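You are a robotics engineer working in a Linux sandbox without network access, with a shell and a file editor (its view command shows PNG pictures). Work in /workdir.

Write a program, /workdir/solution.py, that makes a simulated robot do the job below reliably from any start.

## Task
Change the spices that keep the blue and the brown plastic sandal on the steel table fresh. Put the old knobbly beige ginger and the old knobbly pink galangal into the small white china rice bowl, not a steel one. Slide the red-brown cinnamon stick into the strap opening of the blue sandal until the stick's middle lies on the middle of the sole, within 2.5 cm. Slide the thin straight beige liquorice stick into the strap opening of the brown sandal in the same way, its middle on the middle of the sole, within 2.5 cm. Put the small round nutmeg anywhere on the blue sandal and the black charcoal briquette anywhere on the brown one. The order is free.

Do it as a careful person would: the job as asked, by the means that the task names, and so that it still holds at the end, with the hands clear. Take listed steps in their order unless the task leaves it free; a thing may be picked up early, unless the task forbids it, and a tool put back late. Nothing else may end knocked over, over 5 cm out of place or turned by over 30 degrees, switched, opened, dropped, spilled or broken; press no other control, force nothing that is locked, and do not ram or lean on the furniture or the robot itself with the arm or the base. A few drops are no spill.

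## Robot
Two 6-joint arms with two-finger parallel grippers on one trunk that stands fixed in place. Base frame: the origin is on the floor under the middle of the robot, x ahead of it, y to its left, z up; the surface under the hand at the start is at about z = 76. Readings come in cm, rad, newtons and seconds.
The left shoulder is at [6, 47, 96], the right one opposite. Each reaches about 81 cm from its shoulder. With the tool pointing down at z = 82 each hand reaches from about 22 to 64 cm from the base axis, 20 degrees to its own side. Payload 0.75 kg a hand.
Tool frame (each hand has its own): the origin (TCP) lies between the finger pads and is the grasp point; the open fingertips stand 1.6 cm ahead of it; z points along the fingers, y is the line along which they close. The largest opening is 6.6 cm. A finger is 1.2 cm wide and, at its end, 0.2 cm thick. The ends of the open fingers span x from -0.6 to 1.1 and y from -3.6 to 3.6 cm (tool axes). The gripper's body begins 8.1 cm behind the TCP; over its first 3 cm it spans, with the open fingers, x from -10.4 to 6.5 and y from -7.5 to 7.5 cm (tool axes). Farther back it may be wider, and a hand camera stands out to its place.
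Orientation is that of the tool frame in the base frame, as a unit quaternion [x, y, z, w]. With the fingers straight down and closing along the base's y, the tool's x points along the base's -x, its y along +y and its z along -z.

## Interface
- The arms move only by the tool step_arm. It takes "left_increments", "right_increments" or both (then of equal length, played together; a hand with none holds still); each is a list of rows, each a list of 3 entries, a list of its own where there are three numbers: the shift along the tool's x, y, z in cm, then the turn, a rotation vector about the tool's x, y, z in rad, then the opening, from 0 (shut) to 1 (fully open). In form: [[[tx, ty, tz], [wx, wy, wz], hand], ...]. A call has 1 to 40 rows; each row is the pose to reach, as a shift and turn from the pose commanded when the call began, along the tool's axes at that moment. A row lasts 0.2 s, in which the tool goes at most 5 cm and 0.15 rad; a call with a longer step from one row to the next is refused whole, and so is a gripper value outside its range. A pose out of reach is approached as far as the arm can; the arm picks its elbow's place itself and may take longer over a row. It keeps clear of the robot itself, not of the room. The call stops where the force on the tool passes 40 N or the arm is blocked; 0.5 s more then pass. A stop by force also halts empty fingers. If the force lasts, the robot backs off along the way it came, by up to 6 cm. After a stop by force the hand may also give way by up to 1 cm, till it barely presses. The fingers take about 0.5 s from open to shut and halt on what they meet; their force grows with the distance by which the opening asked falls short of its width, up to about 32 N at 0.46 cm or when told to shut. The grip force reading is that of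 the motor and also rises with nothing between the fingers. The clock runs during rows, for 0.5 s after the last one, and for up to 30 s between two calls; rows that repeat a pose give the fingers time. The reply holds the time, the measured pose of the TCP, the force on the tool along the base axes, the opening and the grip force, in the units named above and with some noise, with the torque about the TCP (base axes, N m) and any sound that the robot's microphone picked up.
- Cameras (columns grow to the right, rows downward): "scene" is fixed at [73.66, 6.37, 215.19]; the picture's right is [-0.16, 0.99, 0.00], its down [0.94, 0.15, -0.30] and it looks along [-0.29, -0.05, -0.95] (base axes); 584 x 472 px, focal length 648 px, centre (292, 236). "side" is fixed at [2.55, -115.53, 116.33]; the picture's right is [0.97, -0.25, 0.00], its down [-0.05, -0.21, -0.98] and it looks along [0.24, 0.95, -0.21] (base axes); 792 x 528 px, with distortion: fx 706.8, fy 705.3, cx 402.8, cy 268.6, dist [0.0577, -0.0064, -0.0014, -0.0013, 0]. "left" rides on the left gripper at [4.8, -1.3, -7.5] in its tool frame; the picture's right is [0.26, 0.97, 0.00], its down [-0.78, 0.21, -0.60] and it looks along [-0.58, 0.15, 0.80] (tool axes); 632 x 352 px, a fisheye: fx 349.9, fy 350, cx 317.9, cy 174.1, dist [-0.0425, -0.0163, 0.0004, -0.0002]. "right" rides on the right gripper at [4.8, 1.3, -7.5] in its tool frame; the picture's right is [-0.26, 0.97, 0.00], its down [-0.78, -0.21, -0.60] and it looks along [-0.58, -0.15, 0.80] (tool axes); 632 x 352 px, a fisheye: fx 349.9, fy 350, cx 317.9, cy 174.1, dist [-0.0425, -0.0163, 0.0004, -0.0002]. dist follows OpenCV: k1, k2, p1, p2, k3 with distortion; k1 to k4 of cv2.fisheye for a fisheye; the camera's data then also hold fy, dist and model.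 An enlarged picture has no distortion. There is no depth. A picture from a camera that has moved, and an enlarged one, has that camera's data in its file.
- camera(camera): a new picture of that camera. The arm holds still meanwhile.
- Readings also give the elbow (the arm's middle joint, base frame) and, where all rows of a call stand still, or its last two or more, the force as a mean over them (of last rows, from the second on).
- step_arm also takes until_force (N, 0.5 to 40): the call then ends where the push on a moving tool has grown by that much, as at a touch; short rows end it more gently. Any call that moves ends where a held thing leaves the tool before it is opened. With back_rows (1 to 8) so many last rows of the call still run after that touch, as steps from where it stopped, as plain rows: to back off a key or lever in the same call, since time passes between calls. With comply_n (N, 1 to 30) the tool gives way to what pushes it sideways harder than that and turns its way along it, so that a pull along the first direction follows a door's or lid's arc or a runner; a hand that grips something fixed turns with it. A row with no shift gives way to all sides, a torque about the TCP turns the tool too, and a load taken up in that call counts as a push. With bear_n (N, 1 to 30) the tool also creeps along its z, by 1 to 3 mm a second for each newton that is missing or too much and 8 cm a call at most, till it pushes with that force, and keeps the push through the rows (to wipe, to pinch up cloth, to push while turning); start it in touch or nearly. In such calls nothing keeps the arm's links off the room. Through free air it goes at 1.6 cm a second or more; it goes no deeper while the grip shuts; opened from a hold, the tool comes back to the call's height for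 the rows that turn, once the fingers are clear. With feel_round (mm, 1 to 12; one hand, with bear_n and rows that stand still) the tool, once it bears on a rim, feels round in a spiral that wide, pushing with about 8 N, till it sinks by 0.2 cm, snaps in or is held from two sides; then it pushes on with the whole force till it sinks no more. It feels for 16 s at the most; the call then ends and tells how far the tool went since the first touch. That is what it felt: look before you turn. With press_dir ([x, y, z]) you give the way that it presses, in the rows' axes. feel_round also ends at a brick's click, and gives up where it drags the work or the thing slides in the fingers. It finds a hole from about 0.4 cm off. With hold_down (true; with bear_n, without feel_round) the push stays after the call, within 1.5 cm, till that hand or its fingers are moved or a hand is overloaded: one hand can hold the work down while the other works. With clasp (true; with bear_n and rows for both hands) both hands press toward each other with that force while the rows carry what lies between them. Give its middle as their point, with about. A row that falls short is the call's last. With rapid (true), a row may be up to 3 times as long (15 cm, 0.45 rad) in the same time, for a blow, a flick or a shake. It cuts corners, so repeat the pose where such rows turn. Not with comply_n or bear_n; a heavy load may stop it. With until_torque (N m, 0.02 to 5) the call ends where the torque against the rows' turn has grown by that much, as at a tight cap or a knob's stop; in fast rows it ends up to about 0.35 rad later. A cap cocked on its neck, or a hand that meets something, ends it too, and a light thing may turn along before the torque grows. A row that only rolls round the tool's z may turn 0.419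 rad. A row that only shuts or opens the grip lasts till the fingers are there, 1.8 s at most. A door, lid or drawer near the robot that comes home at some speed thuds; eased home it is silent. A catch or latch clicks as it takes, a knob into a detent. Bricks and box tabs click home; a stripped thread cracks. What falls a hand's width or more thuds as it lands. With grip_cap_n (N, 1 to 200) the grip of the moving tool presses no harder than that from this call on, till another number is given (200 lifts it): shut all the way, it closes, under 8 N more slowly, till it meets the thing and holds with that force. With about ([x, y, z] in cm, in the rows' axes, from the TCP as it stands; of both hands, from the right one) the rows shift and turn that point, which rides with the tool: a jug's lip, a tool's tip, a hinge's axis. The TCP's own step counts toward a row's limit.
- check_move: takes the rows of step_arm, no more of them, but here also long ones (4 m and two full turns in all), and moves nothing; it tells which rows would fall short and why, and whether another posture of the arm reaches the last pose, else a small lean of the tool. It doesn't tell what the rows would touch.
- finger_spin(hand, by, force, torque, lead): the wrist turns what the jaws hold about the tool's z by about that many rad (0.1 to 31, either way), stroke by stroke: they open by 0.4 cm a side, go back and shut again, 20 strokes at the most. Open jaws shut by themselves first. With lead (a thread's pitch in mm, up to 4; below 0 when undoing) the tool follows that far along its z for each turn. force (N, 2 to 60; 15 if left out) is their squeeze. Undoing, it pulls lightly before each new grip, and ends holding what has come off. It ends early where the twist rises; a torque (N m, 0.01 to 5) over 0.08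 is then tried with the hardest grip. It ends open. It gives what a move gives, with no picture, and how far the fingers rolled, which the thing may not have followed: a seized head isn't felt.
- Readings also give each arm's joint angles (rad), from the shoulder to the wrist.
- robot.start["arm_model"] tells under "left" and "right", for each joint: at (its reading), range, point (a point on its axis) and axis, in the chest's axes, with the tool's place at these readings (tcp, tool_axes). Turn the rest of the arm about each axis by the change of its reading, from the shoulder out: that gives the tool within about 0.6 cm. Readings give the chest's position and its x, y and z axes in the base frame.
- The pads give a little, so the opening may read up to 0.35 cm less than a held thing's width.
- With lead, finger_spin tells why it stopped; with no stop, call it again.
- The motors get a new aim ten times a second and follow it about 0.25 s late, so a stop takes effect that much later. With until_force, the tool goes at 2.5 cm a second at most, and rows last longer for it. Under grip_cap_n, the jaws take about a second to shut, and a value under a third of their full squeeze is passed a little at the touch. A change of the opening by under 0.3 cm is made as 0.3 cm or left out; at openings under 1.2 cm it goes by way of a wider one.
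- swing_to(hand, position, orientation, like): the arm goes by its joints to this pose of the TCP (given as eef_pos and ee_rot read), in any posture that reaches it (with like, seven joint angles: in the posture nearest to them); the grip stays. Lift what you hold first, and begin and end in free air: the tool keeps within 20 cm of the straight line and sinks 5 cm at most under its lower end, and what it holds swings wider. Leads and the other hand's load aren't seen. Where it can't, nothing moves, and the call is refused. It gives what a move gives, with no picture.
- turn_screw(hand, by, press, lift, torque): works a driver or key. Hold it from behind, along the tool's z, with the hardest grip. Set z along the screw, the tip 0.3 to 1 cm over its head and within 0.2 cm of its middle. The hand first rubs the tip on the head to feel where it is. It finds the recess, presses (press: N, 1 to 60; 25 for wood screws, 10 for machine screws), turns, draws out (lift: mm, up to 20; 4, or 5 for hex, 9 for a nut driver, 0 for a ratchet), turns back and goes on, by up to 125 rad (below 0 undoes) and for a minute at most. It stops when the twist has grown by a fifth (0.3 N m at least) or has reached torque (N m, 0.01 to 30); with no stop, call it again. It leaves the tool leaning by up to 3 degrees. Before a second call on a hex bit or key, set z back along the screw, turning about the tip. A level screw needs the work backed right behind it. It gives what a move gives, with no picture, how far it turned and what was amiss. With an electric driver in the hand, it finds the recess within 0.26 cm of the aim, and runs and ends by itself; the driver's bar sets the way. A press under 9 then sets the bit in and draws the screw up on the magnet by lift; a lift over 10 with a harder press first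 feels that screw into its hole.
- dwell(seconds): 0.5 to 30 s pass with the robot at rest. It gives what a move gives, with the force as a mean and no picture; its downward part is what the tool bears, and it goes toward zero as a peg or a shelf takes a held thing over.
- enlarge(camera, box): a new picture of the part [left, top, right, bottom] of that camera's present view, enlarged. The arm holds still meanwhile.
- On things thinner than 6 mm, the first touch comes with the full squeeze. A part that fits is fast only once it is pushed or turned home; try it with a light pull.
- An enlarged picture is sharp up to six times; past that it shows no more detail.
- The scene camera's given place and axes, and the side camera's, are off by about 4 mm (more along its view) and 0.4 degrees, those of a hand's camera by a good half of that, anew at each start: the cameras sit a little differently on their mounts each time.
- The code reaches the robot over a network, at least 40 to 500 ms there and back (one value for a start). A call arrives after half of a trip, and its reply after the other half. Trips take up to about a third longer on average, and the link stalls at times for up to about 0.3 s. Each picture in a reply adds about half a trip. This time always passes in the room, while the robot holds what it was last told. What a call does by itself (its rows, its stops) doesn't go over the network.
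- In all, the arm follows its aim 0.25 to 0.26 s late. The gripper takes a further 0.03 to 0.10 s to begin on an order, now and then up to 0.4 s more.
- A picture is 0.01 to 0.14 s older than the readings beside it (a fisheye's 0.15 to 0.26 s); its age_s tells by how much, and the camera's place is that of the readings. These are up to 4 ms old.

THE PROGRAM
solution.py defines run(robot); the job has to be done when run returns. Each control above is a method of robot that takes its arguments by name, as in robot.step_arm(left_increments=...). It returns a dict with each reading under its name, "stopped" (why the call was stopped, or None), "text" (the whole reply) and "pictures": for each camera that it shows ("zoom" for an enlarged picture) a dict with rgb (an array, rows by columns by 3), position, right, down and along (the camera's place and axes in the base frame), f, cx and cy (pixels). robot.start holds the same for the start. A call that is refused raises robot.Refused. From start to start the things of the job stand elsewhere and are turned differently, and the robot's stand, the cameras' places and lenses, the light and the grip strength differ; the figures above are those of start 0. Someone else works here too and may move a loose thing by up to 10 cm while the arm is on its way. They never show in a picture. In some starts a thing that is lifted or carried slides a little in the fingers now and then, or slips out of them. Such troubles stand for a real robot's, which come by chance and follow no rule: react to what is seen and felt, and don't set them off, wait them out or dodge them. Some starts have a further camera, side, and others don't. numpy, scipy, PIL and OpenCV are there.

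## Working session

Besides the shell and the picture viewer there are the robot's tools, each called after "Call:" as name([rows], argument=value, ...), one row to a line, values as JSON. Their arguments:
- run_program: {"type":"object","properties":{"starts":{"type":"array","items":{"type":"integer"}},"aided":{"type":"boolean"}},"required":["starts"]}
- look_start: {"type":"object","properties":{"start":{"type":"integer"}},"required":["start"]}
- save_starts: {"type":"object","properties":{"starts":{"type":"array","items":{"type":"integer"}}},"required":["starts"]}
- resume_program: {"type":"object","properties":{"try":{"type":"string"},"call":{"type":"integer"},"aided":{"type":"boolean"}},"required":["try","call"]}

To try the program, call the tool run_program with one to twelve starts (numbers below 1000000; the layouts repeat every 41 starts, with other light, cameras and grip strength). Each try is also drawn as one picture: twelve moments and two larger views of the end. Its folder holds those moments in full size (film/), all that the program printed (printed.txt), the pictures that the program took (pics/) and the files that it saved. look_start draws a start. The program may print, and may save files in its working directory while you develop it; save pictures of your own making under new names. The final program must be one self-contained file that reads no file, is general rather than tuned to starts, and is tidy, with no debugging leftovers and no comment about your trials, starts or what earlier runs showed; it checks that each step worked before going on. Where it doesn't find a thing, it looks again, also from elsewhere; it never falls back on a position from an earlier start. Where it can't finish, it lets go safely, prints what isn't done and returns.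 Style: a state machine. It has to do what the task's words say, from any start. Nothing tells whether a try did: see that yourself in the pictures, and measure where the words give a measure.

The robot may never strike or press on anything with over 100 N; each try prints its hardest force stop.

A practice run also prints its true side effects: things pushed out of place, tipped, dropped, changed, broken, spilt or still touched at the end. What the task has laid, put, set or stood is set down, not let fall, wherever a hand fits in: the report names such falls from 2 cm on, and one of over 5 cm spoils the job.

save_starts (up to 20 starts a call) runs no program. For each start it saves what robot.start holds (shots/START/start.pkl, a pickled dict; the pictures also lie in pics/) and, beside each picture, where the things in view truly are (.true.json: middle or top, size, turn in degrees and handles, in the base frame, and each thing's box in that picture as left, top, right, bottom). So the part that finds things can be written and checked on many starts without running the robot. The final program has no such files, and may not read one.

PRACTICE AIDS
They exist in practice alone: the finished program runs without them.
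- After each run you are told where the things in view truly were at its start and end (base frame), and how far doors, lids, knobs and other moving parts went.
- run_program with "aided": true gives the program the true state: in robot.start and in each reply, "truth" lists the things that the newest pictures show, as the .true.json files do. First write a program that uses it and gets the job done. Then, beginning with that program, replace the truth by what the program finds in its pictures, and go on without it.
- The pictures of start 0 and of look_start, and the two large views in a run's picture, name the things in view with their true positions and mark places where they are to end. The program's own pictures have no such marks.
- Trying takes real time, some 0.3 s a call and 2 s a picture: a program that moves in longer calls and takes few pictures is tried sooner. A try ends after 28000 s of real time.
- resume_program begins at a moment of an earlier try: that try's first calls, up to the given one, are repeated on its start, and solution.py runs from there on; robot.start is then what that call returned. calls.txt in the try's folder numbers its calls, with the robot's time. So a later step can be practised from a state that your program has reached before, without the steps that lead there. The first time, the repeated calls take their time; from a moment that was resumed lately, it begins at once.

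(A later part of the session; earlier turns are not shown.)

```bash
cd /workdir; cat src/p1_core.py src/p2_space.py
```

```text
"""Change the spices on the blue and the brown sandal.

The program is a state machine (class Job).  It surveys the table with the scene camera, chooses
a thing that is not yet where it belongs, plans a grasp and a way that keep clear of the two
machines, aims with the hand's camera, carries the thing, sets it down and surveys again, until
the pictures show that all six things are in place.  Lengths are in cm, angles in rad.
"""
import copy
import enum
import itertools
from dataclasses import dataclass, replace

import cv2
import numpy as np
from scipy import ndimage
from scipy.optimize import least_squares
from scipy.spatial.transform import Rotation

# ------------------------------------------------------------------------------------------------
# The things of the job and their shapes
# ------------------------------------------------------------------------------------------------

TABLE = 76.0
SOLE = TABLE + 1.8
BOWL_RIM = TABLE + 5.6
BOWL_WALL = np.array([(0, 0.5), (2.3, 0.6), (3.7, 1.7), (4.7, 3.5), (5.15, 5.5)])  # radius, height
HALF_SOLE = np.array([(-12.7, 2.1), (-12.2, 3.05), (-11.0, 3.55), (0, 4.5), (3, 4.7), (7, 4.5),
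                      (10, 4.2), (11.5, 3.3), (12.45, 1.8), (12.8, 0.3)])  # along, half width
STRAP_FROM, STRAP_TO, STRAP_HEIGHT = 1.1, 7.1, 4.2

ROOTS = ("galangal", "ginger")
STICKS = ("liquorice", "cinnamon")
SANDALS = ("blue sandal", "brown sandal")
GOAL = {"galangal": "bowl", "ginger": "bowl", "liquorice": "brown sandal", "cinnamon": "blue sandal",
        "nutmeg": "blue sandal", "charcoal": "brown sandal"}


@dataclass(frozen=True)
class Shape:
    """Size of a thing that is carried, and how the fingers treat it."""
    length: float
    width: float
    height: float
    openings: tuple
    squeeze: float


SHAPES = {"ginger": Shape(7.1, 2.2, 2.1, (5.8, 5.0), 14),
          "galangal": Shape(6.1, 2.3, 2.3, (5.4, 4.4), 14),
          "cinnamon": Shape(8.0, 1.4, 1.0, (4.2, 3.0), 11),
          "liquorice": Shape(7.1, 1.0, 0.9, (4.0, 2.8), 11),
          "nutmeg": Shape(2.6, 2.0, 1.9, (4.8, 3.8), 11),
          "charcoal": Shape(4.0, 3.5, 9.0, (6.6, 5.8), 16)}
FALLEN_CHARCOAL = Shape(9.0, 4.0, 3.5, (6.6, 6.0), 16)


@dataclass(frozen=True)
class Thing:
    """Where a thing lies: its middle, its heading and the height of what it rests on.

    A thing that is only expected there, and was not seen there yet, is not `sure`."""
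    name: str
    x: float
    y: float
    yaw: float = 0.0
    floor: float = TABLE
    fallen: bool = False
    sure: bool = True

    @property
    def shape(self):
        return FALLEN_CHARCOAL if self.fallen else SHAPES[self.name]

    @property
    def upright(self):
        return self.name == "charcoal" and not self.fallen

    @property
    def xy(self):
        return np.array([self.x, self.y])

    @property
    def centre(self):
        return np.array([self.x, self.y, self.floor + self.shape.height / 2])

    @property
    def axis(self):
        return np.array([np.cos(self.yaw), np.sin(self.yaw), 0.0])

    def to_local(self, xy):
        """Along and across this thing, from its middle."""
        return (np.asarray(xy)[..., :2] - self.xy) @ turn(2, self.yaw)[:2, :2]

    def to_world(self, along, across=0.0):
        return self.xy + turn(2, self.yaw)[:2, :2] @ (along, across)

    def balls(self):
        """Spheres (x, y, z, radius) about the middle that fill the thing."""
        s = self.shape
        if self.upright:
            return np.array([(0, 0, z, 2.0) for z in np.linspace(-2.6, 2.6, 4)])
        radius = s.width / 2
        reach = s.length / 2 - radius
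        return np.array([(x, 0, 0, radius) for x in np.linspace(-reach, reach, 5)])


# ------------------------------------------------------------------------------------------------
# Geometry and the arms
# ------------------------------------------------------------------------------------------------

UP = np.array([0.0, 0.0, 1.0])
FINGERS_DOWN = np.diag([-1.0, 1.0, -1.0])
FULL_OPENING = 6.6
FINGER_TIP, FINGER_MIDDLE = 1.6, 0.25  # the tips' z and the pads' x in the tool frame
JOINTS = [0, 1, 3, 4, 5, 6]


def turn(axis, angle):
    """Rotation matrices about x, y or z for an angle or an array of them."""
    angle = np.asarray(angle, float)
    i, j = (axis + 1) % 3, (axis + 2) % 3
    out = np.zeros(angle.shape + (3, 3))
    out[..., axis, axis] = 1
    out[..., i, i] = out[..., j, j] = np.cos(angle)
    out[..., j, i] = np.sin(angle)
    out[..., i, j] = -np.sin(angle)
    return out


def apply(rot, vec):
    return (rot @ np.asarray(vec, float)[..., None])[..., 0]


def rotvec(rot):
    return Rotation.from_matrix(rot).as_rotvec()


def norm(vec):
    return np.linalg.norm(vec, axis=-1)


def wrap(angle, period=2 * np.pi):
    return (angle + period / 2) % period - period / 2


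def combinations(*choices):
    """One array for each list of choices; together they run through all combinations."""
    return np.array(list(itertools.product(*choices)), float).T


def finger_balls():
    """Spheres of one finger, with y counted from its pad; the first six are its tip."""
    levels = [(1.35, 0.6, 0.25), (0.55, 0.9, 0.35), (-0.6, 1.35, 0.55), (-2.0, 1.85, 0.8),
              (-3.5, 2.4, 1.1), (-5.0, 3.0, 1.4), (-6.8, 2.4, 1.6)]
    return np.array([(FINGER_MIDDLE * (z > -3) + side * (half - r), r, z, r)
                     for z, half, r in levels for side in (-1, 1)])


class Arm:
    """Kinematics of one arm and the spheres that stand for it in collision checks."""

    FINGER = finger_balls()
    TIPS = 12
    LINKS = [(0.0, 4.0), (0.12, 3.7), (0.24, 3.7), (0.36, 3.6), (0.5, 3.0), (0.66, 3.0), (0.82, 3.2),
             (1.0, 4.2)]  # from the wrist to the elbow: share of the way, radius

    def __init__(self, name, start):
        model = start["arm_model"][name]
        points = np.array(model["point"])[JOINTS] + start["chest position"]
        axes = np.array(model["axis"])[JOINTS]
        self.name = name
        self.sign = np.sign(axes[0, 2])
        self.shoulder = points[1]
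        self.upper, self.fore = norm(points[2] - points[1]), norm(points[4] - points[2])
        self.hand = norm(np.array(model["tcp"]) + start["chest position"] - points[4])
        self.kink = np.arccos((points[2, 2] - points[1, 2]) / self.upper) - model["at"][1]
        if (points[2] - points[1])[:2] @ (points[4] - points[1])[:2] < 0:
            self.kink = -self.kink - 2 * model["at"][1]
        self.low, self.high = np.array(model["range"])[JOINTS].T + np.array([[0.03], [-0.03]])
        self.low[2], self.low[4] = self.kink + 0.3, 0.25  # neither stretched nor a straight wrist
        body = [(x, y, -8.7, 2.0) for x in (-1.6, 1.6) for y in np.linspace(-6, 6, 6)]
        body += [(5.5, 1.4 * self.sign, -8.4, 1.4), (0, 0, -11.5, 3.2), (0, 0, -15.3, 3.7),
                 (-5, 0, -12, 2.1), (-8.6, 0.7, -11.3, 2.7), (-8.6, -0.7, -11.3, 2.7)]
        self.body = np.array(body)

    def frames(self, q):
        """TCP, tool axes, elbow and wrist for joint angles (..., 6)."""
        q = np.asarray(q, float)
        waist = turn(2, self.sign * q[..., 0])
        elbow = self.shoulder + self.upper * (waist @ turn(1, q[..., 1] + self.kink))[..., 2]
        rot = waist @ turn(1, q[..., 1] + q[..., 2])
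        wrist = elbow + self.fore * rot[..., 2]
        rot = rot @ turn(2, self.sign * q[..., 3]) @ turn(1, q[..., 4]) @ turn(2, self.sign * q[..., 5])
        return wrist + self.hand * rot[..., 2], rot, elbow, wrist

    def pose(self, q):
        return self.frames(q)[:2]

    def solve(self, pos, rot):
        """Joint angles for tool poses, elbow up, and whether they lie in the working range."""
        w = pos - self.hand * rot[..., 2] - self.shoulder
        out = np.hypot(w[..., 0], w[..., 1])
        cosine = (out ** 2 + w[..., 2] ** 2 - self.upper ** 2 - self.fore ** 2) / (2 * self.upper * self.fore)
        bend = np.arccos(np.clip(cosine, -1, 1))
        lean = np.arctan2(out, w[..., 2]) - np.arctan2(self.fore * np.sin(bend),
                                                       self.upper + self.fore * np.cos(bend))
        waist = np.arctan2(w[..., 1], w[..., 0])
        m = np.swapaxes(turn(2, waist) @ turn(1, lean + bend), -1, -2) @ rot
        q = np.stack([self.sign * waist, lean - self.kink, bend + self.kink,
                      self.sign * np.arctan2(m[..., 1, 2], m[..., 0, 2]),
                      np.arccos(np.clip(m[..., 2, 2], -1, 1)),
                      self.sign * np.arctan2(m[..., 2, 1], -m[..., 2, 0])], -1)
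        return q, np.all((q >= self.low) & (q <= self.high), -1)

    def strain(self, q):
        """A cost that grows near full stretch, a straight wrist and the joints' stops."""
        room = np.minimum(q - self.low, self.high - q)
        return np.maximum(0, 1 - room / (0.2, 0.12, 0.38, 0.6, 0.4, 0.35)) ** 2 @ (1, 1, 4, 1, 1, 1)

    def balls(self, q, opening, load=None):
        """Centres (n, k, 3) and radii: finger tips, load, rest of the hand, arm."""
        pos, rot, elbow, wrist = self.frames(q)
        fingers = np.repeat(self.FINGER, 2, 0)
        sides = np.resize([1.0, -1.0], len(fingers))
        parts = [fingers[:self.TIPS], np.zeros((0, 4)) if load is None else load, fingers[self.TIPS:], self.body]
        balls = np.concatenate(parts)
        side = np.concatenate([sides[:self.TIPS], np.zeros(len(parts[1])), sides[self.TIPS:],
                               np.zeros(len(self.body))])
        local = np.repeat(balls[None, :, :3], len(pos), 0)
        moved = side != 0
        local[:, moved, 1] = side[moved] * (balls[moved, 1] + np.reshape(opening, (-1, 1)) / 2)
        share, radius = np.array(self.LINKS).T
        fore = wrist[:, None] + share[:, None] * (elbow - wrist)[:, None]
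        upper = elbow[:, None] + np.array([[0.2], [0.4]]) * (self.shoulder - elbow)[:, None]
        centres = np.concatenate([pos[:, None] + local @ np.swapaxes(rot, 1, 2), fore, upper], 1)
        return centres, np.concatenate([balls[:, 3], radius, (4.0, 4.0)])

    def self_clearance(self, q):
        """Distance of the hand's camera mount from the forearm."""
        pos, rot, elbow, wrist = self.frames(q)
        mount = pos + apply(rot, self.body[-1, :3] * (1, 0, 1)) - wrist
        line = (elbow - wrist) / self.fore
        along = np.clip((mount * line).sum(-1), 0, self.fore)
        return norm(mount - along[..., None] * line) - 6.5


# ------------------------------------------------------------------------------------------------
# Free space
# ------------------------------------------------------------------------------------------------

WHEEL_HEIGHT, WHEEL_RADIUS = TABLE + 28.5, 17.0

# Parts of the machines, in x and y from the wheel's middle or the shaver's spindle, z above the table.
# Boxes: two corners.  Rods: two ends and a radius.  Discs: middle, axis, radius, half thickness.
PRESS = {"boxes": [((-15, 1.7, 0), (9.5, 23.7, 1.7)), ((-5.2, 4.2, 0), (5.2, 21.4, 36)),
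                   ((-26.5, 8.2, 23.5), (30, 17.2, 27.3)), ((-16, 8.5, 0), (-5, 17, 11.5))],
         "rods": [((0, 0, 11.5), (0, -6.1, 11.5), 1.4), ((-5, 5, 14), (-18, 8.7, 24), 0.6),
                  ((-5, 20.5, 14), (-18, 16.7, 24), 0.6)],
         "discs": [((0, 0, 28.5), 1, 18.0, 1.1)]}
SHAVER = {"boxes": [((-12, -10.8, 0), (12, 10.8, 1.7)), ((-1.5, -13, 37), (9, 8, 44)),
                    ((-11, -70, 0), (25, -20, 32))],
          "rods": [((0, 0, 30), (0, 0, 48), 1.3), ((-3, 0, 47), (3, 0, 47), 3.0),
                   ((6.5, 9.3, 0), (6.5, 9.3, 17), 1.7), ((6.5, 9.3, 17), (6.5, 6.5, 24), 1.7),
                   ((6.5, 6.5, 24), (6.5, 6.5, 42), 1.9), ((6.5, -8, 0), (6.5, -8, 42), 3.0),
                   ((0, -13, 29), (0, -22, 29), 2.0)],
          "discs": [((-1.5, 0, 7), 2, 8.8, 2.0), ((-1.5, 0, 3.5), 2, 7.3, 1.5), ((0, 0, 19.1), 2, 5.7, 3.6),
                    ((0, 0, 30.5), 2, 4.2, 1.0), ((0, -13.4, 40), 1, 13.0, 1.3)]}
PLATFORM = ((-30, -62, -10), (18, 62, 7.5))
SHAVER_FROM_WHEEL, TABLE_EDGE_FROM_WHEEL = np.array([-3.0, -59.3]), 35.0


def outside(*gaps):
    """Signed distance from a shape whose extent along each of its axes is passed by these gaps."""
    widest = gaps[0]
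    for gap in gaps[1:]:
        widest = np.maximum(widest, gap)
    return np.sqrt(sum(np.maximum(gap, 0) ** 2 for gap in gaps)) + np.minimum(widest, 0)


def segment_distance(coords, a, b):
    a, line = np.asarray(a, float), np.subtract(b, a)
    share = np.clip(sum((c - s) * d for c, s, d in zip(coords, a, line)) / max(line @ line, 1e-9), 0, 1)
    return np.sqrt(sum((c - s - share * d) ** 2 for c, s, d in zip(coords, a, line)))


def sandal_frame(sandal, x, y):
    c, s = np.cos(sandal.yaw), np.sin(sandal.yaw)
    return c * (x - sandal.x) + s * (y - sandal.y), c * (y - sandal.y) - s * (x - sandal.x)


def sole_gap(sandal, x, y):
    """How far a point lies outside the sole's outline; below zero on the sole."""
    along, across = sandal_frame(sandal, x, y)
    return np.maximum(np.abs(along) - 12.75, np.abs(across) - np.interp(along, *HALF_SOLE[:-2].T))


class Space:
    """A grid of the distance to the nearest obstacle; table and soles are reckoned apart."""

    ORIGIN, SIZE, STEP, RANGE = np.array([4.0, -82.0, TABLE - 1]), (84, 160, 62), 0.7, 8.0

    def __init__(self, table_edge):
        self.grid = np.full([int(s / self.STEP) for s in self.SIZE], self.RANGE, np.float32)
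        self.table_edge, self.sandals = table_edge, []

    def stamp(self, low, high, distance, margin=0.0):
        first = np.maximum(((np.asarray(low) - self.RANGE - self.ORIGIN) / self.STEP).astype(int), 0)
        last = np.minimum(((np.asarray(high) + self.RANGE - self.ORIGIN) / self.STEP).astype(int) + 1,
                          self.grid.shape)
        if np.all(last > first):
            coords = np.ix_(*[(o + self.STEP * np.arange(a, b)).astype(np.float32)
                              for o, a, b in zip(self.ORIGIN, first, last)])
            part = self.grid[tuple(slice(a, b) for a, b in zip(first, last))]
            np.minimum(part, distance(*coords) - margin, out=part, casting="unsafe")

    def add_box(self, low, high, margin):
        self.stamp(low, high, lambda *c: outside(*[np.maximum(a - v, v - b) for v, a, b in zip(c, low, high)]),
                   margin)

    def add_rod(self, a, b, radius, margin=0.0):
        self.stamp(np.minimum(a, b) - radius, np.maximum(a, b) + radius,
                   lambda *c: segment_distance(c, a, b) - radius, margin)

    def add_disc(self, centre, axis, radius, half, margin):
        def distance(*coords):
            offs = [v - c for v, c in zip(coords, centre)]
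            along = offs.pop(axis)
            return outside(np.hypot(*offs) - radius, np.abs(along) - half)
        extent = np.where(np.arange(3) == axis, half, radius)
        self.stamp(centre - extent, centre + extent, distance, margin)

    def add_machine(self, parts, xy, margin=0.6):
        base = np.array([xy[0], xy[1], TABLE])
        for low, high in parts.get("boxes", ()):
            self.add_box(base + low, base + high, margin)
        for a, b, radius in parts.get("rods", ()):
            self.add_rod(base + a, base + b, radius, margin)
        for centre, axis, radius, half in parts.get("discs", ()):
            self.add_disc(base + centre, axis, radius, half, margin)

    def add_thing(self, thing):
        base = np.array([thing.x, thing.y, TABLE])
        if thing.name in SANDALS:
            def strap(x, y, z):
                along, across = sandal_frame(thing, x, y)
                arch = outside(np.abs(across) - 2.3, z - (SOLE + STRAP_HEIGHT - 2.5)) - 2.5
                return outside(arch, np.maximum(STRAP_FROM - along, along - STRAP_TO))
            self.stamp(base - (9, 9, 0), base + (9, 9, 6), strap, 0.1)
            self.sandals.append(thing)
        elif thing.name == "bowl":
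            def wall(x, y, z):
                coords = np.hypot(x - thing.x, y - thing.y), z - TABLE
                return np.min([segment_distance(coords, a, b) for a, b in zip(BOWL_WALL, BOWL_WALL[1:])], 0)
            self.stamp(base - (5.4, 5.4, 0), base + (5.4, 5.4, 5.6), wall, 0.25)
        elif thing.upright:
            self.add_disc(thing.centre, 2, 2.0, 4.5, 0.5)
        else:
            balls = thing.balls()
            reach = balls[-1, 0] * thing.axis
            self.add_rod(thing.centre - reach, thing.centre + reach, balls[0, 3], 0.1)

    def add_arm(self, arm, q):
        centres, radii = arm.balls(q[None], FULL_OPENING)
        for centre, radius in zip(centres[0], radii):
            if radius > 1:
                self.add_rod(centre, centre, radius, 2.0)
        self.add_rod(arm.shoulder, arm.frames(q)[2], 4.0, 2.0)

    def distance(self, points):
        index = np.moveaxis((points - self.ORIGIN) / self.STEP, -1, 0)
        return ndimage.map_coordinates(self.grid, index, order=1, mode="nearest")

    def sight_is_free(self, points, eyes):
        """Whether nothing stands between these points and eyes, leaving out the points' first 3 cm."""
        rays = eyes - points
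        length = norm(rays)[..., None]
        return np.all([self.distance(points + rays * np.minimum(way / length, 1)) > 0 for way in np.arange(3, 50, 2.5)], 0)

    def sole_distance(self, points):
        x, y, z = np.moveaxis(points, -1, 0)
        return np.min([outside(sole_gap(s, x, y), z - SOLE) for s in self.sandals]
                      + [np.full(x.shape, self.RANGE)], 0)

    def clearance(self, arm, q, opening, load=None, floor=None):
        """The least room round the arm; finger tips and load may touch what is no higher than floor."""
        points, radii = arm.balls(np.atleast_2d(q), opening, load)
        table, soles = points[..., 2] - TABLE, self.sole_distance(points)
        if floor is not None:
            low = arm.TIPS + (0 if load is None else len(load))
            table[:, :low] = self.RANGE
            if floor > TABLE + 1:
                soles[:, :low] = self.RANGE
        room = (np.minimum(self.distance(points), np.minimum(table, soles)) - radii).min(1)
        return np.minimum(room, 3 * arm.self_clearance(np.atleast_2d(q)))


# ------------------------------------------------------------------------------------------------
# Ways through free space
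# ------------------------------------------------------------------------------------------------

JOINT_SWEEP = np.array([55, 55, 40, 20, 20, 11])  # about how far the hand goes for 1 rad of each joint
EDGE_MARGIN = 7.0


def travel_height(load):
    """The TCP's height on its way, empty or with a load given by its spheres in the tool frame."""
    return TABLE + (16 if load is None else 8.5 + (load[:, 2] + load[:, 3]).max())


def joint_line(a, b, step=1.2):
    return np.linspace(a, b, int(norm((b - a) * JOINT_SWEEP) / step) + 2)


class Wayfinder:
    """Finds a way in joint space: up, across and down if that is free, else by two random trees.

    A load is kept low and well over the table, so that it stays within reach should it slip."""

    def __init__(self, space, arm, opening, load=None):
        self.arm, self.loaded = arm, load is not None
        self.room = lambda q: space.clearance(arm, q, opening, load)
        self.height = travel_height(load)
        self.front = space.table_edge + EDGE_MARGIN if self.loaded else -np.inf
        self.rng = np.random.default_rng(0)

    def rise(self, q):
        """Joint angles that take the hand from q toward the travel height, as far as it is free."""
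        pos, rot = self.arm.pose(q)
        best, best_gain = q[None], 0.0
        inward = (self.arm.shoulder - pos) * (1, 1, 0) / norm((self.arm.shoulder - pos)[:2])
        for way in (UP, UP - rot[:, 2], UP + inward, -rot[:, 2], 0.5 * UP + inward, UP - inward):
            points = pos + np.arange(13)[:, None] * way / norm(way)
            qs, ok = self.arm.solve(points, rot)
            room = self.room(qs)
            ok &= (room >= np.minimum(room[0] - 0.1, 2.5)) & (points[:, 2] <= self.height + 1)
            ok &= points[:, 0] >= min(pos[0], self.front) - 0.3
            ok[1:] &= np.abs(np.diff(qs, axis=0)).max(1) < 0.3
            ok[0] = True
            count = len(ok) if ok.all() else int(np.argmin(ok))
            gain = points[count - 1, 2] - pos[2] + 2 * (min(room[count - 1], 3) - min(room[0], 3))
            gain += 4 * (self.arm.strain(qs[0]) - self.arm.strain(qs[:count]).mean())
            if gain > best_gain + 0.5:
                best, best_gain = np.vstack([q, qs[1:count]]), gain
        return best

    def find(self, start, goal):
        """Joint angles from start to goal in small steps, or None."""
        out, back = self.rise(start), self.rise(goal)
        for margin, leeway, rounds in ((3.0, 1.0, 150), (1.8, 3.0, 300), (0.7, 4.0, 400), (0.7, 12.0, 400)):
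            middle = self.connect(out[-1], back[-1], margin, leeway, rounds)
            if middle is not None:
                corners = np.vstack([out[:-1], middle, back[-2::-1]]) if len(back) > 1 \
                    else np.vstack([out[:-1], middle])
                return np.vstack([start] + [joint_line(a, b, 0.5)[1:] for a, b in zip(corners, corners[1:])])
        return None

    def connect(self, start, goal, margin, leeway, rounds):
        """Corners of a way that keeps a margin from all obstacles and within a leeway of the travel height."""
        ends = np.array([start, goal])
        end_room = self.room(ends) - 0.15
        end_x, _, end_z = self.arm.pose(ends)[0].T
        lowest = min(end_z.min(), self.height) - min(leeway, 5)
        highest = max(end_z.max(), self.height) + 2 * leeway if self.loaded else np.inf

        def free(a, b):
            """The part of the line from a toward b that is free."""
            qs = joint_line(a, b)
            x, _, z = self.arm.pose(qs)[0].T
            away = np.maximum(norm((qs[:, None] - ends) * JOINT_SWEEP) - 2, 0)
            ok = self.room(qs) >= np.minimum(margin, (end_room + 0.1 * away).min(1))
            ok &= (z >= lowest) & (z <= highest)
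            ok &= x >= np.minimum(self.front, (end_x + 0.25 * away).min(1)) - leeway + 0.5
            return qs if ok.all() else qs[:max(int(np.argmin(ok)) - 1, 0)]

        def joined(a, b):
            part = free(a, b)
            return len(part) > 0 and np.allclose(part[-1], b)

        if joined(start, goal):
            return ends
        trees = [([start], [0]), ([goal], [0])]
        for count, aim in enumerate(self.aims(ends, leeway)[:rounds]):
            for second, (nodes, parents) in enumerate(trees[::1 if count % 2 else -1]):
                near = int(np.argmin(norm((np.array(nodes) - aim) * JOINT_SWEEP)))
                part = free(nodes[near], aim)
                if len(part) < 2:
                    break
                nodes.append(part[-1])
                parents.append(near)
                if second and np.allclose(part[-1], aim):
                    return self.shorten(self.branch(*trees[0])[::-1] + self.branch(*trees[1])[1:], joined)
                aim = part[-1]
        return None

    def aims(self, ends, leeway):
        """Joint angles, drawn at random, toward which the trees grow."""
        low = np.maximum(ends.min(0) - (0.3, 0.7, 0.2, 0.6, 0.5, 1.0), self.arm.low)
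        high = np.minimum(ends.max(0) + (0.3, 0.1, 0.8, 0.6, 0.5, 1.0), self.arm.high)
        low[2], high[2] = max(low[2], 0.9), max(high[2], 1.4)
        q = self.rng.uniform(low, high, (3000, 6))
        if not self.loaded:
            return q
        pos, rot = self.arm.pose(q)
        pos[:, 2] = self.height + leeway * self.rng.uniform(-0.3, 1.5, len(q))
        q, ok = self.arm.solve(pos, rot)
        return q[ok & (pos[:, 0] > self.front - leeway)]

    @staticmethod
    def branch(nodes, parents):
        index = [len(nodes) - 1]
        while index[-1]:
            index.append(parents[index[-1]])
        return [nodes[i] for i in index]

    def shorten(self, corners, joined):
        path = np.vstack([corners[0]] + [joint_line(a, b, 4.0)[1:] for a, b in zip(corners, corners[1:])])
        for _ in range(60):
            i, j = np.sort(self.rng.integers(len(path), size=2))
            if j > i + 1 and joined(path[i], path[j]):
                path = np.vstack([path[:i], joint_line(path[i], path[j], 4.0), path[j + 1:]])
        return path
```

```bash
cd /workdir; cat src/p3_plan.py src/p4_hand.py
```

```text
# ------------------------------------------------------------------------------------------------
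# Grasps and places
# ------------------------------------------------------------------------------------------------

class Batch:
    """A dataclass of arrays with one row for each candidate."""

    def take(self, index):
        return replace(self, **{k: v[index] for k, v in vars(self).items() if isinstance(v, np.ndarray)})


@dataclass
class Grasps(Batch):
    """Tool poses in the frame of the thing as it lies in the hand.

    On the table that frame is the thing's own, turned by `spin`; the shutting fingers turn it further
    by `skew` about `anchor`.  `way_out` leads from the grasp to where the hand hovers."""
    spin: np.ndarray
    skew: np.ndarray
    anchor: np.ndarray
    pos: np.ndarray
    rot: np.ndarray
    way_out: np.ndarray
    opening: np.ndarray
    cost: np.ndarray

    def route(self, thing):
        """TCP points (..., 3, 3) and tool axes from the grasp on this thing out to the hover."""
        heading = turn(2, thing.yaw + self.spin + self.skew)
        pos = thing.centre + apply(turn(2, thing.yaw + self.spin), self.anchor) + apply(heading, self.pos - self.anchor)
        points = pos[..., None, :] + apply(heading[..., None, :, :], self.way_out)
        return points, np.broadcast_to((heading @ self.rot)[..., None, :, :], points.shape + (3,))

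    def load(self, thing):
        """The thing's spheres in the tool frame, for a single grasp."""
        balls = thing.balls()
        return np.column_stack([(balls[:, :3] - self.pos) @ self.rot, balls[:, 3]])


@dataclass
class Places(Batch):
    """Poses in which a thing may be let go: its middle, its axes and the height of what bears it.

    A stick comes in along `slide`, from where its nose is still clear of the strap.  To let the hand
    lean less or more, its nose may be raised by the angles `nose_up` at the slide's end and start."""
    pos: np.ndarray
    rot: np.ndarray
    cost: np.ndarray
    floor: float
    slide: np.ndarray = None
    nose_up: np.ndarray = None

    def moved(self, before, after):
        """A single place, carried along with its goal from one pose to another."""
        rot = turn(2, wrap(after.yaw - before.yaw))
        pos = np.append(after.xy, 0) + rot @ (self.pos - np.append(before.xy, 0))
        return replace(self, pos=pos, rot=rot @ self.rot, slide=None if self.slide is None else rot @ self.slide)

    def expected(self, thing, others):
        """The thing as it should lie after being let go at a single place."""
        thing = replace(thing, x=self.pos[0], y=self.pos[1], yaw=np.arctan2(self.rot[1, 0], self.rot[0, 0]), sure=False)
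        return replace(thing, floor=floor_under(thing, others))

    def route(self, thing, grasp):
        """TCP points and tool axes from the place out to the hover, for a single grasp."""
        pos, rot = self.held(thing, grasp, 0 if self.slide is None else self.nose_up[..., 0])
        if self.slide is None:
            points = pos[..., None, :] + way_out(rot, 2.5 if thing.name in ROOTS else 0.8 if thing.name in STICKS else 1.5)
            return points, np.broadcast_to(rot[..., None, :, :], points.shape + (3,))
        start, start_rot = self.held(thing, grasp, self.nose_up[..., 1])
        start = start - self.slide
        return (np.stack([pos, pos + 0.6 * UP, start + 0.8 * UP, start + 4.5 * UP], -2),
                np.stack([rot, rot, start_rot, start_rot], -3))

    def held(self, thing, grasp, nose_up):
        """The tool's pose with the thing at its place, tipped about the grip, neither sinking into the floor."""
        across = np.cross(self.rot[..., 0], UP)
        tipped = Rotation.from_rotvec(across * np.asarray(nose_up)[..., None]).as_matrix() @ self.rot
        pos, rot = self.pos + apply(self.rot, grasp.anchor) + apply(tipped, grasp.pos - grasp.anchor), tipped @ grasp.rot
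        dip = thing.shape.length / 2 * np.abs(np.sin(nose_up)) + grasp.anchor[0] * np.sin(nose_up)
        sunk = self.floor + tip_depth(rot, release_opening(thing)) - 0.25 - pos[..., 2]
        return pos + np.maximum(sunk, dip)[..., None] * UP, rot


def way_out(rot, lift, level=0.0):
    """Offsets of the TCP: none, up by lift, then back along the tool (or level, as that goes to 1)."""
    back = -rot[..., 2] * (1 - np.multiply.outer(level, 0.8 * UP))
    up = np.broadcast_to(np.multiply.outer(lift, UP), back.shape)
    return np.stack([0 * up, up, up + 4.5 * back / norm(back)[..., None]], -2)


def tip_depth(rot, opening):
    """How far the lowest corner of the finger tips lies under the TCP."""
    down = -rot[..., 2, :]
    return (down[..., 0] * FINGER_MIDDLE + 0.6 * np.abs(down[..., 0]) + down[..., 2] * FINGER_TIP
            + (opening / 2 + 0.2) * np.abs(down[..., 1]))


def release_opening(thing):
    return min(thing.shape.width + (2.2 if thing.name in ROOTS else 1.5), FULL_OPENING)


def sample(wide, count, *ranges):
    """Values for some parameters, each given as (usual values, widest range or list of values)."""
    if not wide:
        return combinations(*[usual for usual, _ in ranges])
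    rng = np.random.default_rng(1)
    return np.array([rng.choice(span, count) if isinstance(span, list) else rng.uniform(*span, count)
                     for _, span in ranges], float)


def grasps_for(thing, wide):
    """The usual grasps of a thing, or a wide choice for tight spots."""
    s, rad, count = thing.shape, np.radians, 40000
    none, half_turns = ((0,), [0]), ((0, 180), [0, 180])
    any_turn, openings = (range(0, 360, 15), (0, 360)), (s.openings, (s.openings[1] - 0.4, FULL_OPENING))
    if thing.name in STICKS:
        end = -s.length / 2
        ranges = (half_turns, none, half_turns, (range(-50, 51, 10), list(range(-50, 51, 4))), ((0, -8, 8), [0, -8, 8]),
                  (s.openings, list(s.openings)), ((end + 1.3,), [end + 1.3, end + 1.0]), none)
        depth, gap, least_bite, count = 1.25, 0.0, 0.18, 3000
    elif thing.upright:
        ranges = (any_turn, none, none, (range(-70, 71, 10), (-88, 88)), ((0,), (-12, 12)),
                  openings, none, ((2.6,), (0, 3)))
        depth, gap, least_bite = 0.3, 0.0, -np.inf
    elif thing.name == "nutmeg":
        ranges = (any_turn, none, none, (range(-40, 41, 10), (-55, 55)), ((0, -8, 8), (-15, 15)),
                  (s.openings, (3.2, 4.8)), none, none)
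        depth, gap, least_bite = 0.7, 0.1, 0.3
    else:
        ranges = (half_turns, ((0, -12, 12, -24, 24), (-48, 48)), none, (range(-60, 61, 10), (-72, 72)),
                  ((0, -8, 8), (-18, 18)), openings, ((0,), (1.2 - s.length / 2, s.length / 2 - 1.2)), none)
        depth, gap, least_bite = 0.7, 0.15, 0.3
    spin, skew, flip, pitch, roll, opening, along, height, low = sample(wide, count, *ranges, ((0,), [0, 0, 1]))
    spin, skew, flip, pitch, roll = rad([spin, skew, flip, pitch, roll])
    anchor = np.stack([along, 0 * along, height], 1)
    rot = turn(0, roll) @ turn(1, pitch) @ FINGERS_DOWN @ turn(2, flip)
    pos = anchor - apply(rot, (FINGER_MIDDLE, 0, depth))
    sunk = gap + tip_depth(rot, opening) - pos[:, 2] - s.height / 2
    pos += ((sunk if thing.name in STICKS else np.maximum(sunk, 0)) / np.cos(roll))[:, None] * turn(0, roll)[..., 2]
    flat = turn(0, -roll)
    bite = tip_depth(flat @ rot, 0 * opening) - apply(flat, pos)[:, 2]
    pads = np.array([(FINGER_MIDDLE + side * (0.6 + 0.36 * back), y, FINGER_TIP - back)
                     for side in (-1, 0, 1) for y in (-0.5, 0.5) for back in (0, 1, 2, 3)])
    pads = pads * np.stack([np.ones_like(opening), opening, np.ones_like(opening)], 1)[:, None]
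    pads = anchor[:, None] + apply(turn(2, skew)[:, None], (pos - anchor)[:, None] + apply(rot[:, None], pads))
    balls = thing.balls()
    play = segment_distance(np.moveaxis(pads, -1, 0), balls[0, :3], balls[-1, :3]).min(1) - balls[0, 3]
    cost = 1.2 * pitch ** 2 + 20 * roll ** 2 + 4 * skew ** 2 + 0.3 * (flip > 0) + 0.3 * low
    cost += 2.5 * np.maximum(min(1.4, (s.openings[0] - 2 * balls[0, 3]) / 2) - play, 0) ** 2
    cost += 0.6 * np.maximum(s.openings[0] - opening, 0) / (s.openings[0] - s.openings[1])
    if thing.name in STICKS:
        cost += 2 * (1.3 - s.length / 2 - along)
    elif thing.upright:
        cost += 0.5 * np.abs(wrap(spin, np.pi / 3)) + 0.3 * np.abs(height - 2.6)
    else:
        cost += 0.5 * along ** 2 + 0.5 * wrap(spin, np.pi) ** 2
    grasps = Grasps(spin, skew, anchor, pos, rot, way_out(rot, 1.5 - low, low), opening, cost)
    return grasps.take((bite >= least_bite) & (play > 0.25))


def places_for(thing, things, wide):
    """The poses that put a thing where the task wants it."""
    s, goal, rad = thing.shape, things[GOAL[thing.name]], np.radians
    if thing.name in ROOTS:
        yaw, roll, pitch = rad(combinations(range(0, 360, 15), (0, -20, 20), (0, -15, 15)))
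        others = [things[n] for n in ROOTS if n != thing.name and n in things and in_bowl(things[n], goal)]
        height = TABLE + (4.7 if others else 3.0) + 2.5 * np.abs(pitch)
        pos = np.column_stack([np.tile(goal.xy, (len(yaw), 1)), height])
        return Places(pos, turn(2, yaw) @ turn(0, roll) @ turn(1, pitch), 3 * roll ** 2 + 10 * pitch ** 2, TABLE)
    if thing.name in STICKS:
        along, yaw, roll, last, first, gap = sample(
            wide, 8000, ((0, -0.6), (-1.3, 0)), ((0, -10, 10), (-24, 24)), (range(-36, 37, 12), (-56, 56)),
            ((0,), (-2, 13)), ((0,), (-20, 11)), ((1.6,), (0.7, 1.6)))
        yaw, roll, last, first = rad([yaw, roll, last, first])
        pos = np.append(goal.xy, SOLE + s.height / 2) + along[:, None] * goal.axis
        rot, cost = turn(2, goal.yaw + yaw) @ turn(0, roll), 1.6 * along ** 2 + 14 * yaw ** 2 + 4 * roll ** 2
        if is_threaded(thing, goal):
            return Places(pos, rot, cost, SOLE)
        slide = (along + s.length / 2 - STRAP_FROM + gap)[:, None] * goal.axis
        cost += 14 * last ** 2 + np.where(first > 0, 20, 8) * first ** 2 + (1.6 - gap) ** 2
        return Places(pos, rot, cost, SOLE, slide, np.column_stack([last, first]))
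    spots = [(-8.4, 0, 0), (-7.4, 0, 0.4), (-9.4, 0, 1.0), (9.8, 0, 2.0 if thing.name == "charcoal" else 1.0)]
    if thing.name == "nutmeg":
        spots += [(-6.2, 0, 0.6), (-4, 2.2, 1.5), (-4, -2.2, 1.5)]
    spots = [(*spot, rad(a)) for spot in spots for a in range(0, 360, 5 if wide else 15)]
    along, across, cost, yaw = np.array(spots).T
    pos = np.array([(*goal.to_world(a, b), SOLE + s.height / 2) for a, b in zip(along, across)])
    return Places(pos, turn(2, yaw), cost, SOLE)


def in_bowl(thing, bowl):
    return bowl is not None and thing.name in ROOTS and norm(thing.xy - bowl.xy) < 3.6


def is_threaded(thing, sandal):
    """Whether a thing is a stick that lies on the sole with one end under the strap."""
    if thing.name not in STICKS:
        return False
    along, across = sandal.to_local(thing.xy)
    half = thing.shape.length / 2 * abs(thing.axis @ sandal.axis)
    return abs(across) < 3.5 and along - half < STRAP_FROM < along + half


def floor_under(thing, things):
    """The height of what bears a thing at this spot: the bowl, a sole or the table."""
    for other in things:
        if other.name == "bowl" and in_bowl(thing, other):
            return TABLE + 1.3
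        if other.name in SANDALS and sole_gap(other, thing.x, thing.y) < 0:
            return SOLE
    return TABLE


@dataclass
class Plan:
    """One carry: which arm takes the thing how, and where it lets go."""
    arm: Arm
    grasp: Grasps
    place: Places
    cost: float
    is_stop: bool = False  # the place is on the table, on the way to the goal
    is_nudge: bool = False  # the thing is under the strap and is only slid further
    picked_at: int = 0  # the grasp's entry in the hand's trail


class Planner:
    """Chooses arm, grasp and place for a thing, with a stop on the table where one carry will not do."""

    STOP_COST, EASY = 4.0, 3.5

    def __init__(self, arms, spaces, things, failed=()):
        self.arms, self.spaces, self.things, self.failed = arms, spaces, things, failed
        self.front = next(iter(spaces.values())).table_edge + EDGE_MARGIN

    def reluctance(self, arm, thing, rots):
        """A cost for grasps like those that have failed on the thing where it lies."""
        return sum(2.5 * np.exp(-((rots - rot) ** 2).sum((1, 2)) / 0.5) for name, xy, rot in self.failed
                   if name == arm.name and norm(xy - thing.xy) < 3)

    def route_cost(self, arm, route, opening, floor, cost, limit, load=None, loaded_from=0):
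        """Adds the cost of each route to `cost`; infinite where out of reach, not free or over the limit."""
        q, ok = arm.solve(*route)
        cost = cost + arm.strain(q).max(1) + 0.4 * np.maximum(self.front - 3 - route[0][:, -1, 0], 0)
        alive = np.flatnonzero(ok.all(1) & (np.abs(np.diff(q, axis=1)).max((1, 2)) < 0.7) & (cost < limit))
        room, opening = np.full(len(q), np.inf), np.broadcast_to(opening, len(q))
        for i in range(q.shape[1]):
            if len(alive):
                room[alive] = np.minimum(room[alive], self.spaces[arm.name].clearance(
                    arm, q[alive, i], opening[alive], load if i >= loaded_from else None, floor))
                alive = alive[room[alive] > 0]
        out = np.full(len(q), np.inf)
        out[alive] = cost[alive] + 1.6 * np.maximum(1.8 - room[alive], 0) ** 2
        return out

    def best_place(self, arm, thing, grasp, places, limit=np.inf):
        """Cost and pose of the best of these places for one grasp."""
        places = places.take(places.cost < limit)
        if not len(places.cost):
            return np.inf, None
        route = places.route(thing, grasp)
        tilt = 0.5 * (1 + route[1][:, 0, 2, 2])
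        loaded_from = 2 if thing.name in ROOTS else 3 if thing.name in STICKS and places.floor == SOLE else 0
        cost = self.route_cost(arm, route, release_opening(thing), places.floor, places.cost + tilt, limit,
                               grasp.load(thing), loaded_from)
        index = int(np.argmin(cost))
        return cost[index], places.take(index)

    def direct(self, thing, places, wide, limit=np.inf):
        """The cheapest single carry under the limit, or None."""
        best, grasps = None, grasps_for(thing, wide)
        for arm in self.arms:
            if norm(places.pos[:, :2] - arm.shoulder[:2]).min() > arm.upper + arm.fore + arm.hand:
                continue
            route = grasps.route(thing)
            costs = self.route_cost(arm, route, grasps.opening, thing.floor,
                                    grasps.cost + self.reluctance(arm, thing, route[1][:, 0]), limit)
            tried = []
            for index in np.argsort(costs):
                grasp = grasps.take(index)
                if costs[index] >= limit or len(tried) > 80:
                    break
                key = np.append(grasp.rot[2], 0.1 * grasp.anchor)
                if any(norm(key - other) < 0.025 for other in tried):
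                    continue
                tried.append(key)
                cost, place = self.best_place(arm, thing, grasp, places, limit - costs[index])
                if costs[index] + cost < limit:
                    limit = costs[index] + cost
                    best = Plan(arm, grasp, place, limit)
        return best

    def to_goal(self, thing, limit=np.inf):
        best = self.direct(thing, places_for(thing, self.things, False), False, limit)
        if best is None or best.cost > self.EASY:
            best = self.direct(thing, places_for(thing, self.things, True), True,
                               best.cost if best else limit) or best
        return best

    def free_spots(self, thing):
        """Points of bare table, the roomiest and those nearest to both shoulders first."""
        x, y = combinations(np.arange(self.front - 1, 56, 1.5), np.arange(-30, 31, 1.5))
        points = np.column_stack([x, y, np.full(len(x), TABLE + 1.5)])
        room = np.min([np.minimum(s.distance(points), s.sole_distance(points)) for s in self.spaces.values()], 0)
        far = np.max([norm(points - arm.shoulder) for arm in self.arms], 0)
        cost = np.where(room > 4.0, np.maximum(7 - room, 0) ** 2 + 0.5 * np.maximum(far - 58, 0), np.inf)
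        spots = []
        for index in np.argsort(cost):
            if np.isfinite(cost[index]) and all(norm(points[index, :2] - s) > 5 for s in spots):
                spots.append(points[index, :2])
        return [s for s in spots if norm(s - thing.xy) > 3][:4]

    def stops(self, thing):
        """Places on the table, each costed with the carry from there to the goal."""
        rows = []
        for spot in self.free_spots(thing):
            for yaw in np.radians((0, 45, 90, 135) if thing.shape.length > 5 else (0,)):
                stop = replace(thing, x=spot[0], y=spot[1], yaw=yaw, floor=TABLE)
                onward = self.direct(stop, places_for(stop, self.things, False), False)
                if onward is None and yaw == 0:
                    onward = self.to_goal(stop)
                if onward:
                    turns = np.radians(np.arange(0, 360, 180 if thing.shape.length > 5 else 15))
                    rows += [(*stop.centre, yaw + t, onward.cost + self.STOP_COST) for t in turns]
        rows = np.array(rows).reshape(-1, 5)
        return Places(rows[:, :3], turn(2, rows[:, 3]), rows[:, 4], TABLE)

    def plan(self, thing, may_stop=True):
        best = self.to_goal(thing)
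        if is_threaded(thing, self.things[GOAL[thing.name]]):
            return best and replace(best, is_nudge=True)
        if may_stop and (best is None or best.cost > self.STOP_COST + 1):
            stops = self.stops(thing)
            for wide in (False, True):
                if len(stops.cost) and (best is None or best.cost > self.STOP_COST + wide * self.EASY):
                    first = self.direct(thing, stops, wide, best.cost if best else np.inf)
                    best = replace(first, is_stop=True) if first else best
        return best


# ------------------------------------------------------------------------------------------------
# Moving a hand
# ------------------------------------------------------------------------------------------------

class Interrupted(Exception):
    """A move did not end as planned: something was in the way, or the load left the fingers."""

    @property
    def is_slip(self):
        return "left the tool" in str(self)


class Hand:
    """Moves one arm along joint paths.

    The joints are soft and have friction, so each is commanded beyond its aim by a lead, which is
    learnt from the readings for either direction.  `arm` and `offset` correct the readings by what
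    the hand's camera has shown; commands go by the uncorrected arm."""

    LEAD = np.radians([[-0.15, -2.6, -0.88, -0.2, -0.3, -0.22], [0.15, -0.24, 0.05, 0.2, 0.15, 0.22]])
    STRETCHED = 0.85  # the elbow's reading below which the arm is nearly straight

    def __init__(self, robot, name):
        self.robot, self.name = robot, name
        self.nominal = Arm(name, robot.start)
        self.correct(np.zeros(6), np.zeros(3))
        self.read(robot.start)
        self.command, self.learnt = self.reading, np.zeros((2, 6))
        self.opening, self.load = FULL_OPENING, None
        self.trail = [self.reading]

    def corrected_arm(self, offset, shift):
        arm = copy.copy(self.nominal)
        arm.shoulder, arm.low, arm.high = arm.shoulder + shift, arm.low + offset, arm.high + offset
        return arm

    def correct(self, offset, shift):
        self.offset, self.arm = offset, self.corrected_arm(offset, shift)

    def read(self, reply):
        self.reading = np.array(reply[f"{self.name}_joint angles"])[JOINTS]
        self.width = reply[f"{self.name}_gripper_width"]

    @property
    def q(self):
        return self.reading + self.offset

    @property
    def pose(self):
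        return self.arm.pose(self.q)

    def leads(self, reading):
        """The leads at which each joint begins to turn backward and forward; the shoulder's grow with its load."""
        pos, _, elbow, wrist = self.nominal.frames(reading)
        lever = norm((0.25 * elbow + 0.55 * wrist + 0.2 * pos - self.nominal.shoulder)[:2])
        return np.sort(self.LEAD * (1, 0.12 + lever / 45.5, 1, 1, 1, 1) + self.learnt, axis=0)

    def send(self, commands, **options):
        """Plays one row for each set of commanded joint angles."""
        origin, axes = self.nominal.pose(self.command)
        pos, rot = self.nominal.pose(commands)
        rows = [[shift.tolist(), twist.tolist(), float(self.opening / FULL_OPENING)]
                for shift, twist in zip((pos - origin) @ axes, rotvec(axes.T @ rot))]
        try:
            reply = self.robot.step_arm(**{f"{self.name}_increments": rows}, **options)
        except self.robot.Refused as refusal:
            raise Interrupted(f"move refused: {refusal}") from refusal
        self.read(reply)
        self.command = self.reading if reply["stopped"] else commands[-1]
        if reply["stopped"]:
            raise Interrupted(reply["stopped"])

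    def align(self):
        """Sends the arm to where it already is, so that its commanded pose is known exactly."""
        command = self.reading + self.leads(self.reading).mean(0)
        pos, rot = self.nominal.pose(command)
        try:
            self.read(self.robot.swing_to(hand=self.name, position=pos.tolist(), like=np.insert(command, 2, 0).tolist(),
                                          orientation=Rotation.from_matrix(rot).as_quat().tolist()))
            self.command = command
        except self.robot.Refused as refusal:
            print(f"the {self.name} arm keeps its commanded pose: {refusal}")

    def follow(self, path, pace=0.7, touching=False):
        """Goes through the joint angles of `path`; pace, one value or one for each, is in cm a row."""
        corners = np.vstack([self.reading, np.atleast_2d(path) - self.offset])
        lines = [joint_line(a, b, 0.25)[1:] for a, b in zip(corners, corners[1:])]
        aims = np.vstack(lines)
        paces = np.repeat(np.broadcast_to(pace, len(lines)), [len(line) for line in lines])
        stalls = 0
        while True:
            try:
                self.play(aims, paces)
                break
            except Interrupted as reason:
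                reached = np.argmin(norm((aims - self.reading) * JOINT_SWEEP))
                self.trail.extend(aims[:reached])
                aims, paces = aims[reached:], np.maximum(paces[reached:], 1.3)
                stalls = stalls + 1 if reached < 2 else 0
                if stalls > 3 or not self.is_friction(reason):
                    raise
        self.trail.extend(aims)
        if not touching:
            moved = aims[-1] - np.vstack([corners[0], aims])[-5:][0]
            share = np.where([moved < 0, moved > 0], 0.7, 0.25) * (np.abs(moved) > 0.003)
            self.learnt = np.clip(self.learnt + share * (aims[-1] - self.reading), -0.015, 0.015)

    def retrace(self, index):
        """Goes back along the hand's own trail to one of its entries."""
        way, self.trail = self.trail[index:], self.trail[:index + 1]
        self.follow(np.array(way[::-1]) + self.offset, 1.2)
        del self.trail[index + 1:]

    def is_friction(self, reason):
        """Near full stretch the joints' friction alone can read as a force that stops the arm."""
        return "force" in str(reason) and self.reading[2] < self.STRETCHED

    def play(self, aims, paces):
        """Adds the leads to the aims and sends them as evenly paced rows."""
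        commands, before = [self.command], self.reading
        lead = np.clip(self.command - before, *self.leads(before))
        for aim in aims:
            lead, before = np.clip(lead + 12 * (aim - before), *self.leads(aim)), aim
            commands.append(aim + lead)
        commands = np.array(commands)
        clock = np.append(0, np.cumsum(self.lengths(commands) / paces + 1e-6))
        ticks = np.append(np.linspace(0, clock[-1], int(clock[-1]) + 2)[1:], clock[-1])
        rows = np.column_stack([np.interp(ticks, clock, column) for column in commands.T])
        for part in np.array_split(rows, (len(rows) + 39) // 40):
            self.send(part)

    def lengths(self, q):
        """The length of each step of a joint path: the tool's shift, or its turn at 32 cm a rad."""
        pos, rot = self.nominal.pose(q)
        turned = norm(rotvec(np.swapaxes(rot[:-1], 1, 2) @ rot[1:]))
        return np.max([norm(np.diff(pos, axis=0)), 32 * turned, 25 * np.abs(np.diff(q, axis=0)).max(1)], 0)

    def miss(self, q):
        """How far the finger tips are from where these joint angles would put them."""
        (pos, rot), (aim_pos, aim_rot) = self.pose, self.arm.pose(q)
        return norm(pos - aim_pos) + 4 * norm(rotvec(rot.T @ aim_rot))

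    def settle(self, q, tolerance=0.25):
        for _ in range(3):
            if self.miss(q) > tolerance:
                self.follow(q)
        if self.miss(q) > tolerance + 1.0:
            raise Interrupted("the hand does not get to its aim")

    def line(self, points, rots):
        """Joint angles for straight moves of the tool through these poses."""
        path = [self.arm.solve(points[0], rots[0])[0][None]]
        for a, b, first, last in zip(points, points[1:], rots, rots[1:]):
            shares = np.linspace(0, 1, int(norm(b - a) / 0.7) + 2)[1:, None]
            turns = Rotation.from_rotvec(shares * rotvec(first.T @ last)).as_matrix()
            path.append(self.arm.solve(a + shares * (b - a), first @ turns)[0])
        return np.vstack(path)

    def touch_down(self, pos, rot, beyond):
        """Sinks to a pose and up to `beyond` cm further in small steps; at a touch it stops and eases off."""
        for count, height in enumerate(np.arange(0.25, -beyond - 0.01, -0.25)):
            before = self.pose[0][2]
            self.follow(self.arm.solve(pos + height * UP, rot)[0], 0.5, touching=True)
            now = self.pose[0][2]
            if now - pos[2] - height > 0.4 or (count and before - now < 0.1 and now - pos[2] - height > 0.12):
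                self.follow(self.arm.solve(self.pose[0] + 0.08 * UP, self.pose[1])[0], touching=True)
                return True
        return False

    def grip(self, opening, rows, **options):
        self.opening = min(opening, FULL_OPENING)
        try:
            self.send(np.tile(self.command, (rows, 1)), **options)
        except Interrupted as reason:
            if "force" not in str(reason):
                raise
            self.send(np.tile(self.command, (rows, 1)), **options)

    def open(self, opening):
        self.grip(opening, 2)

    def shut(self, force):
        self.grip(0.0, 4, grip_cap_n=force)
```

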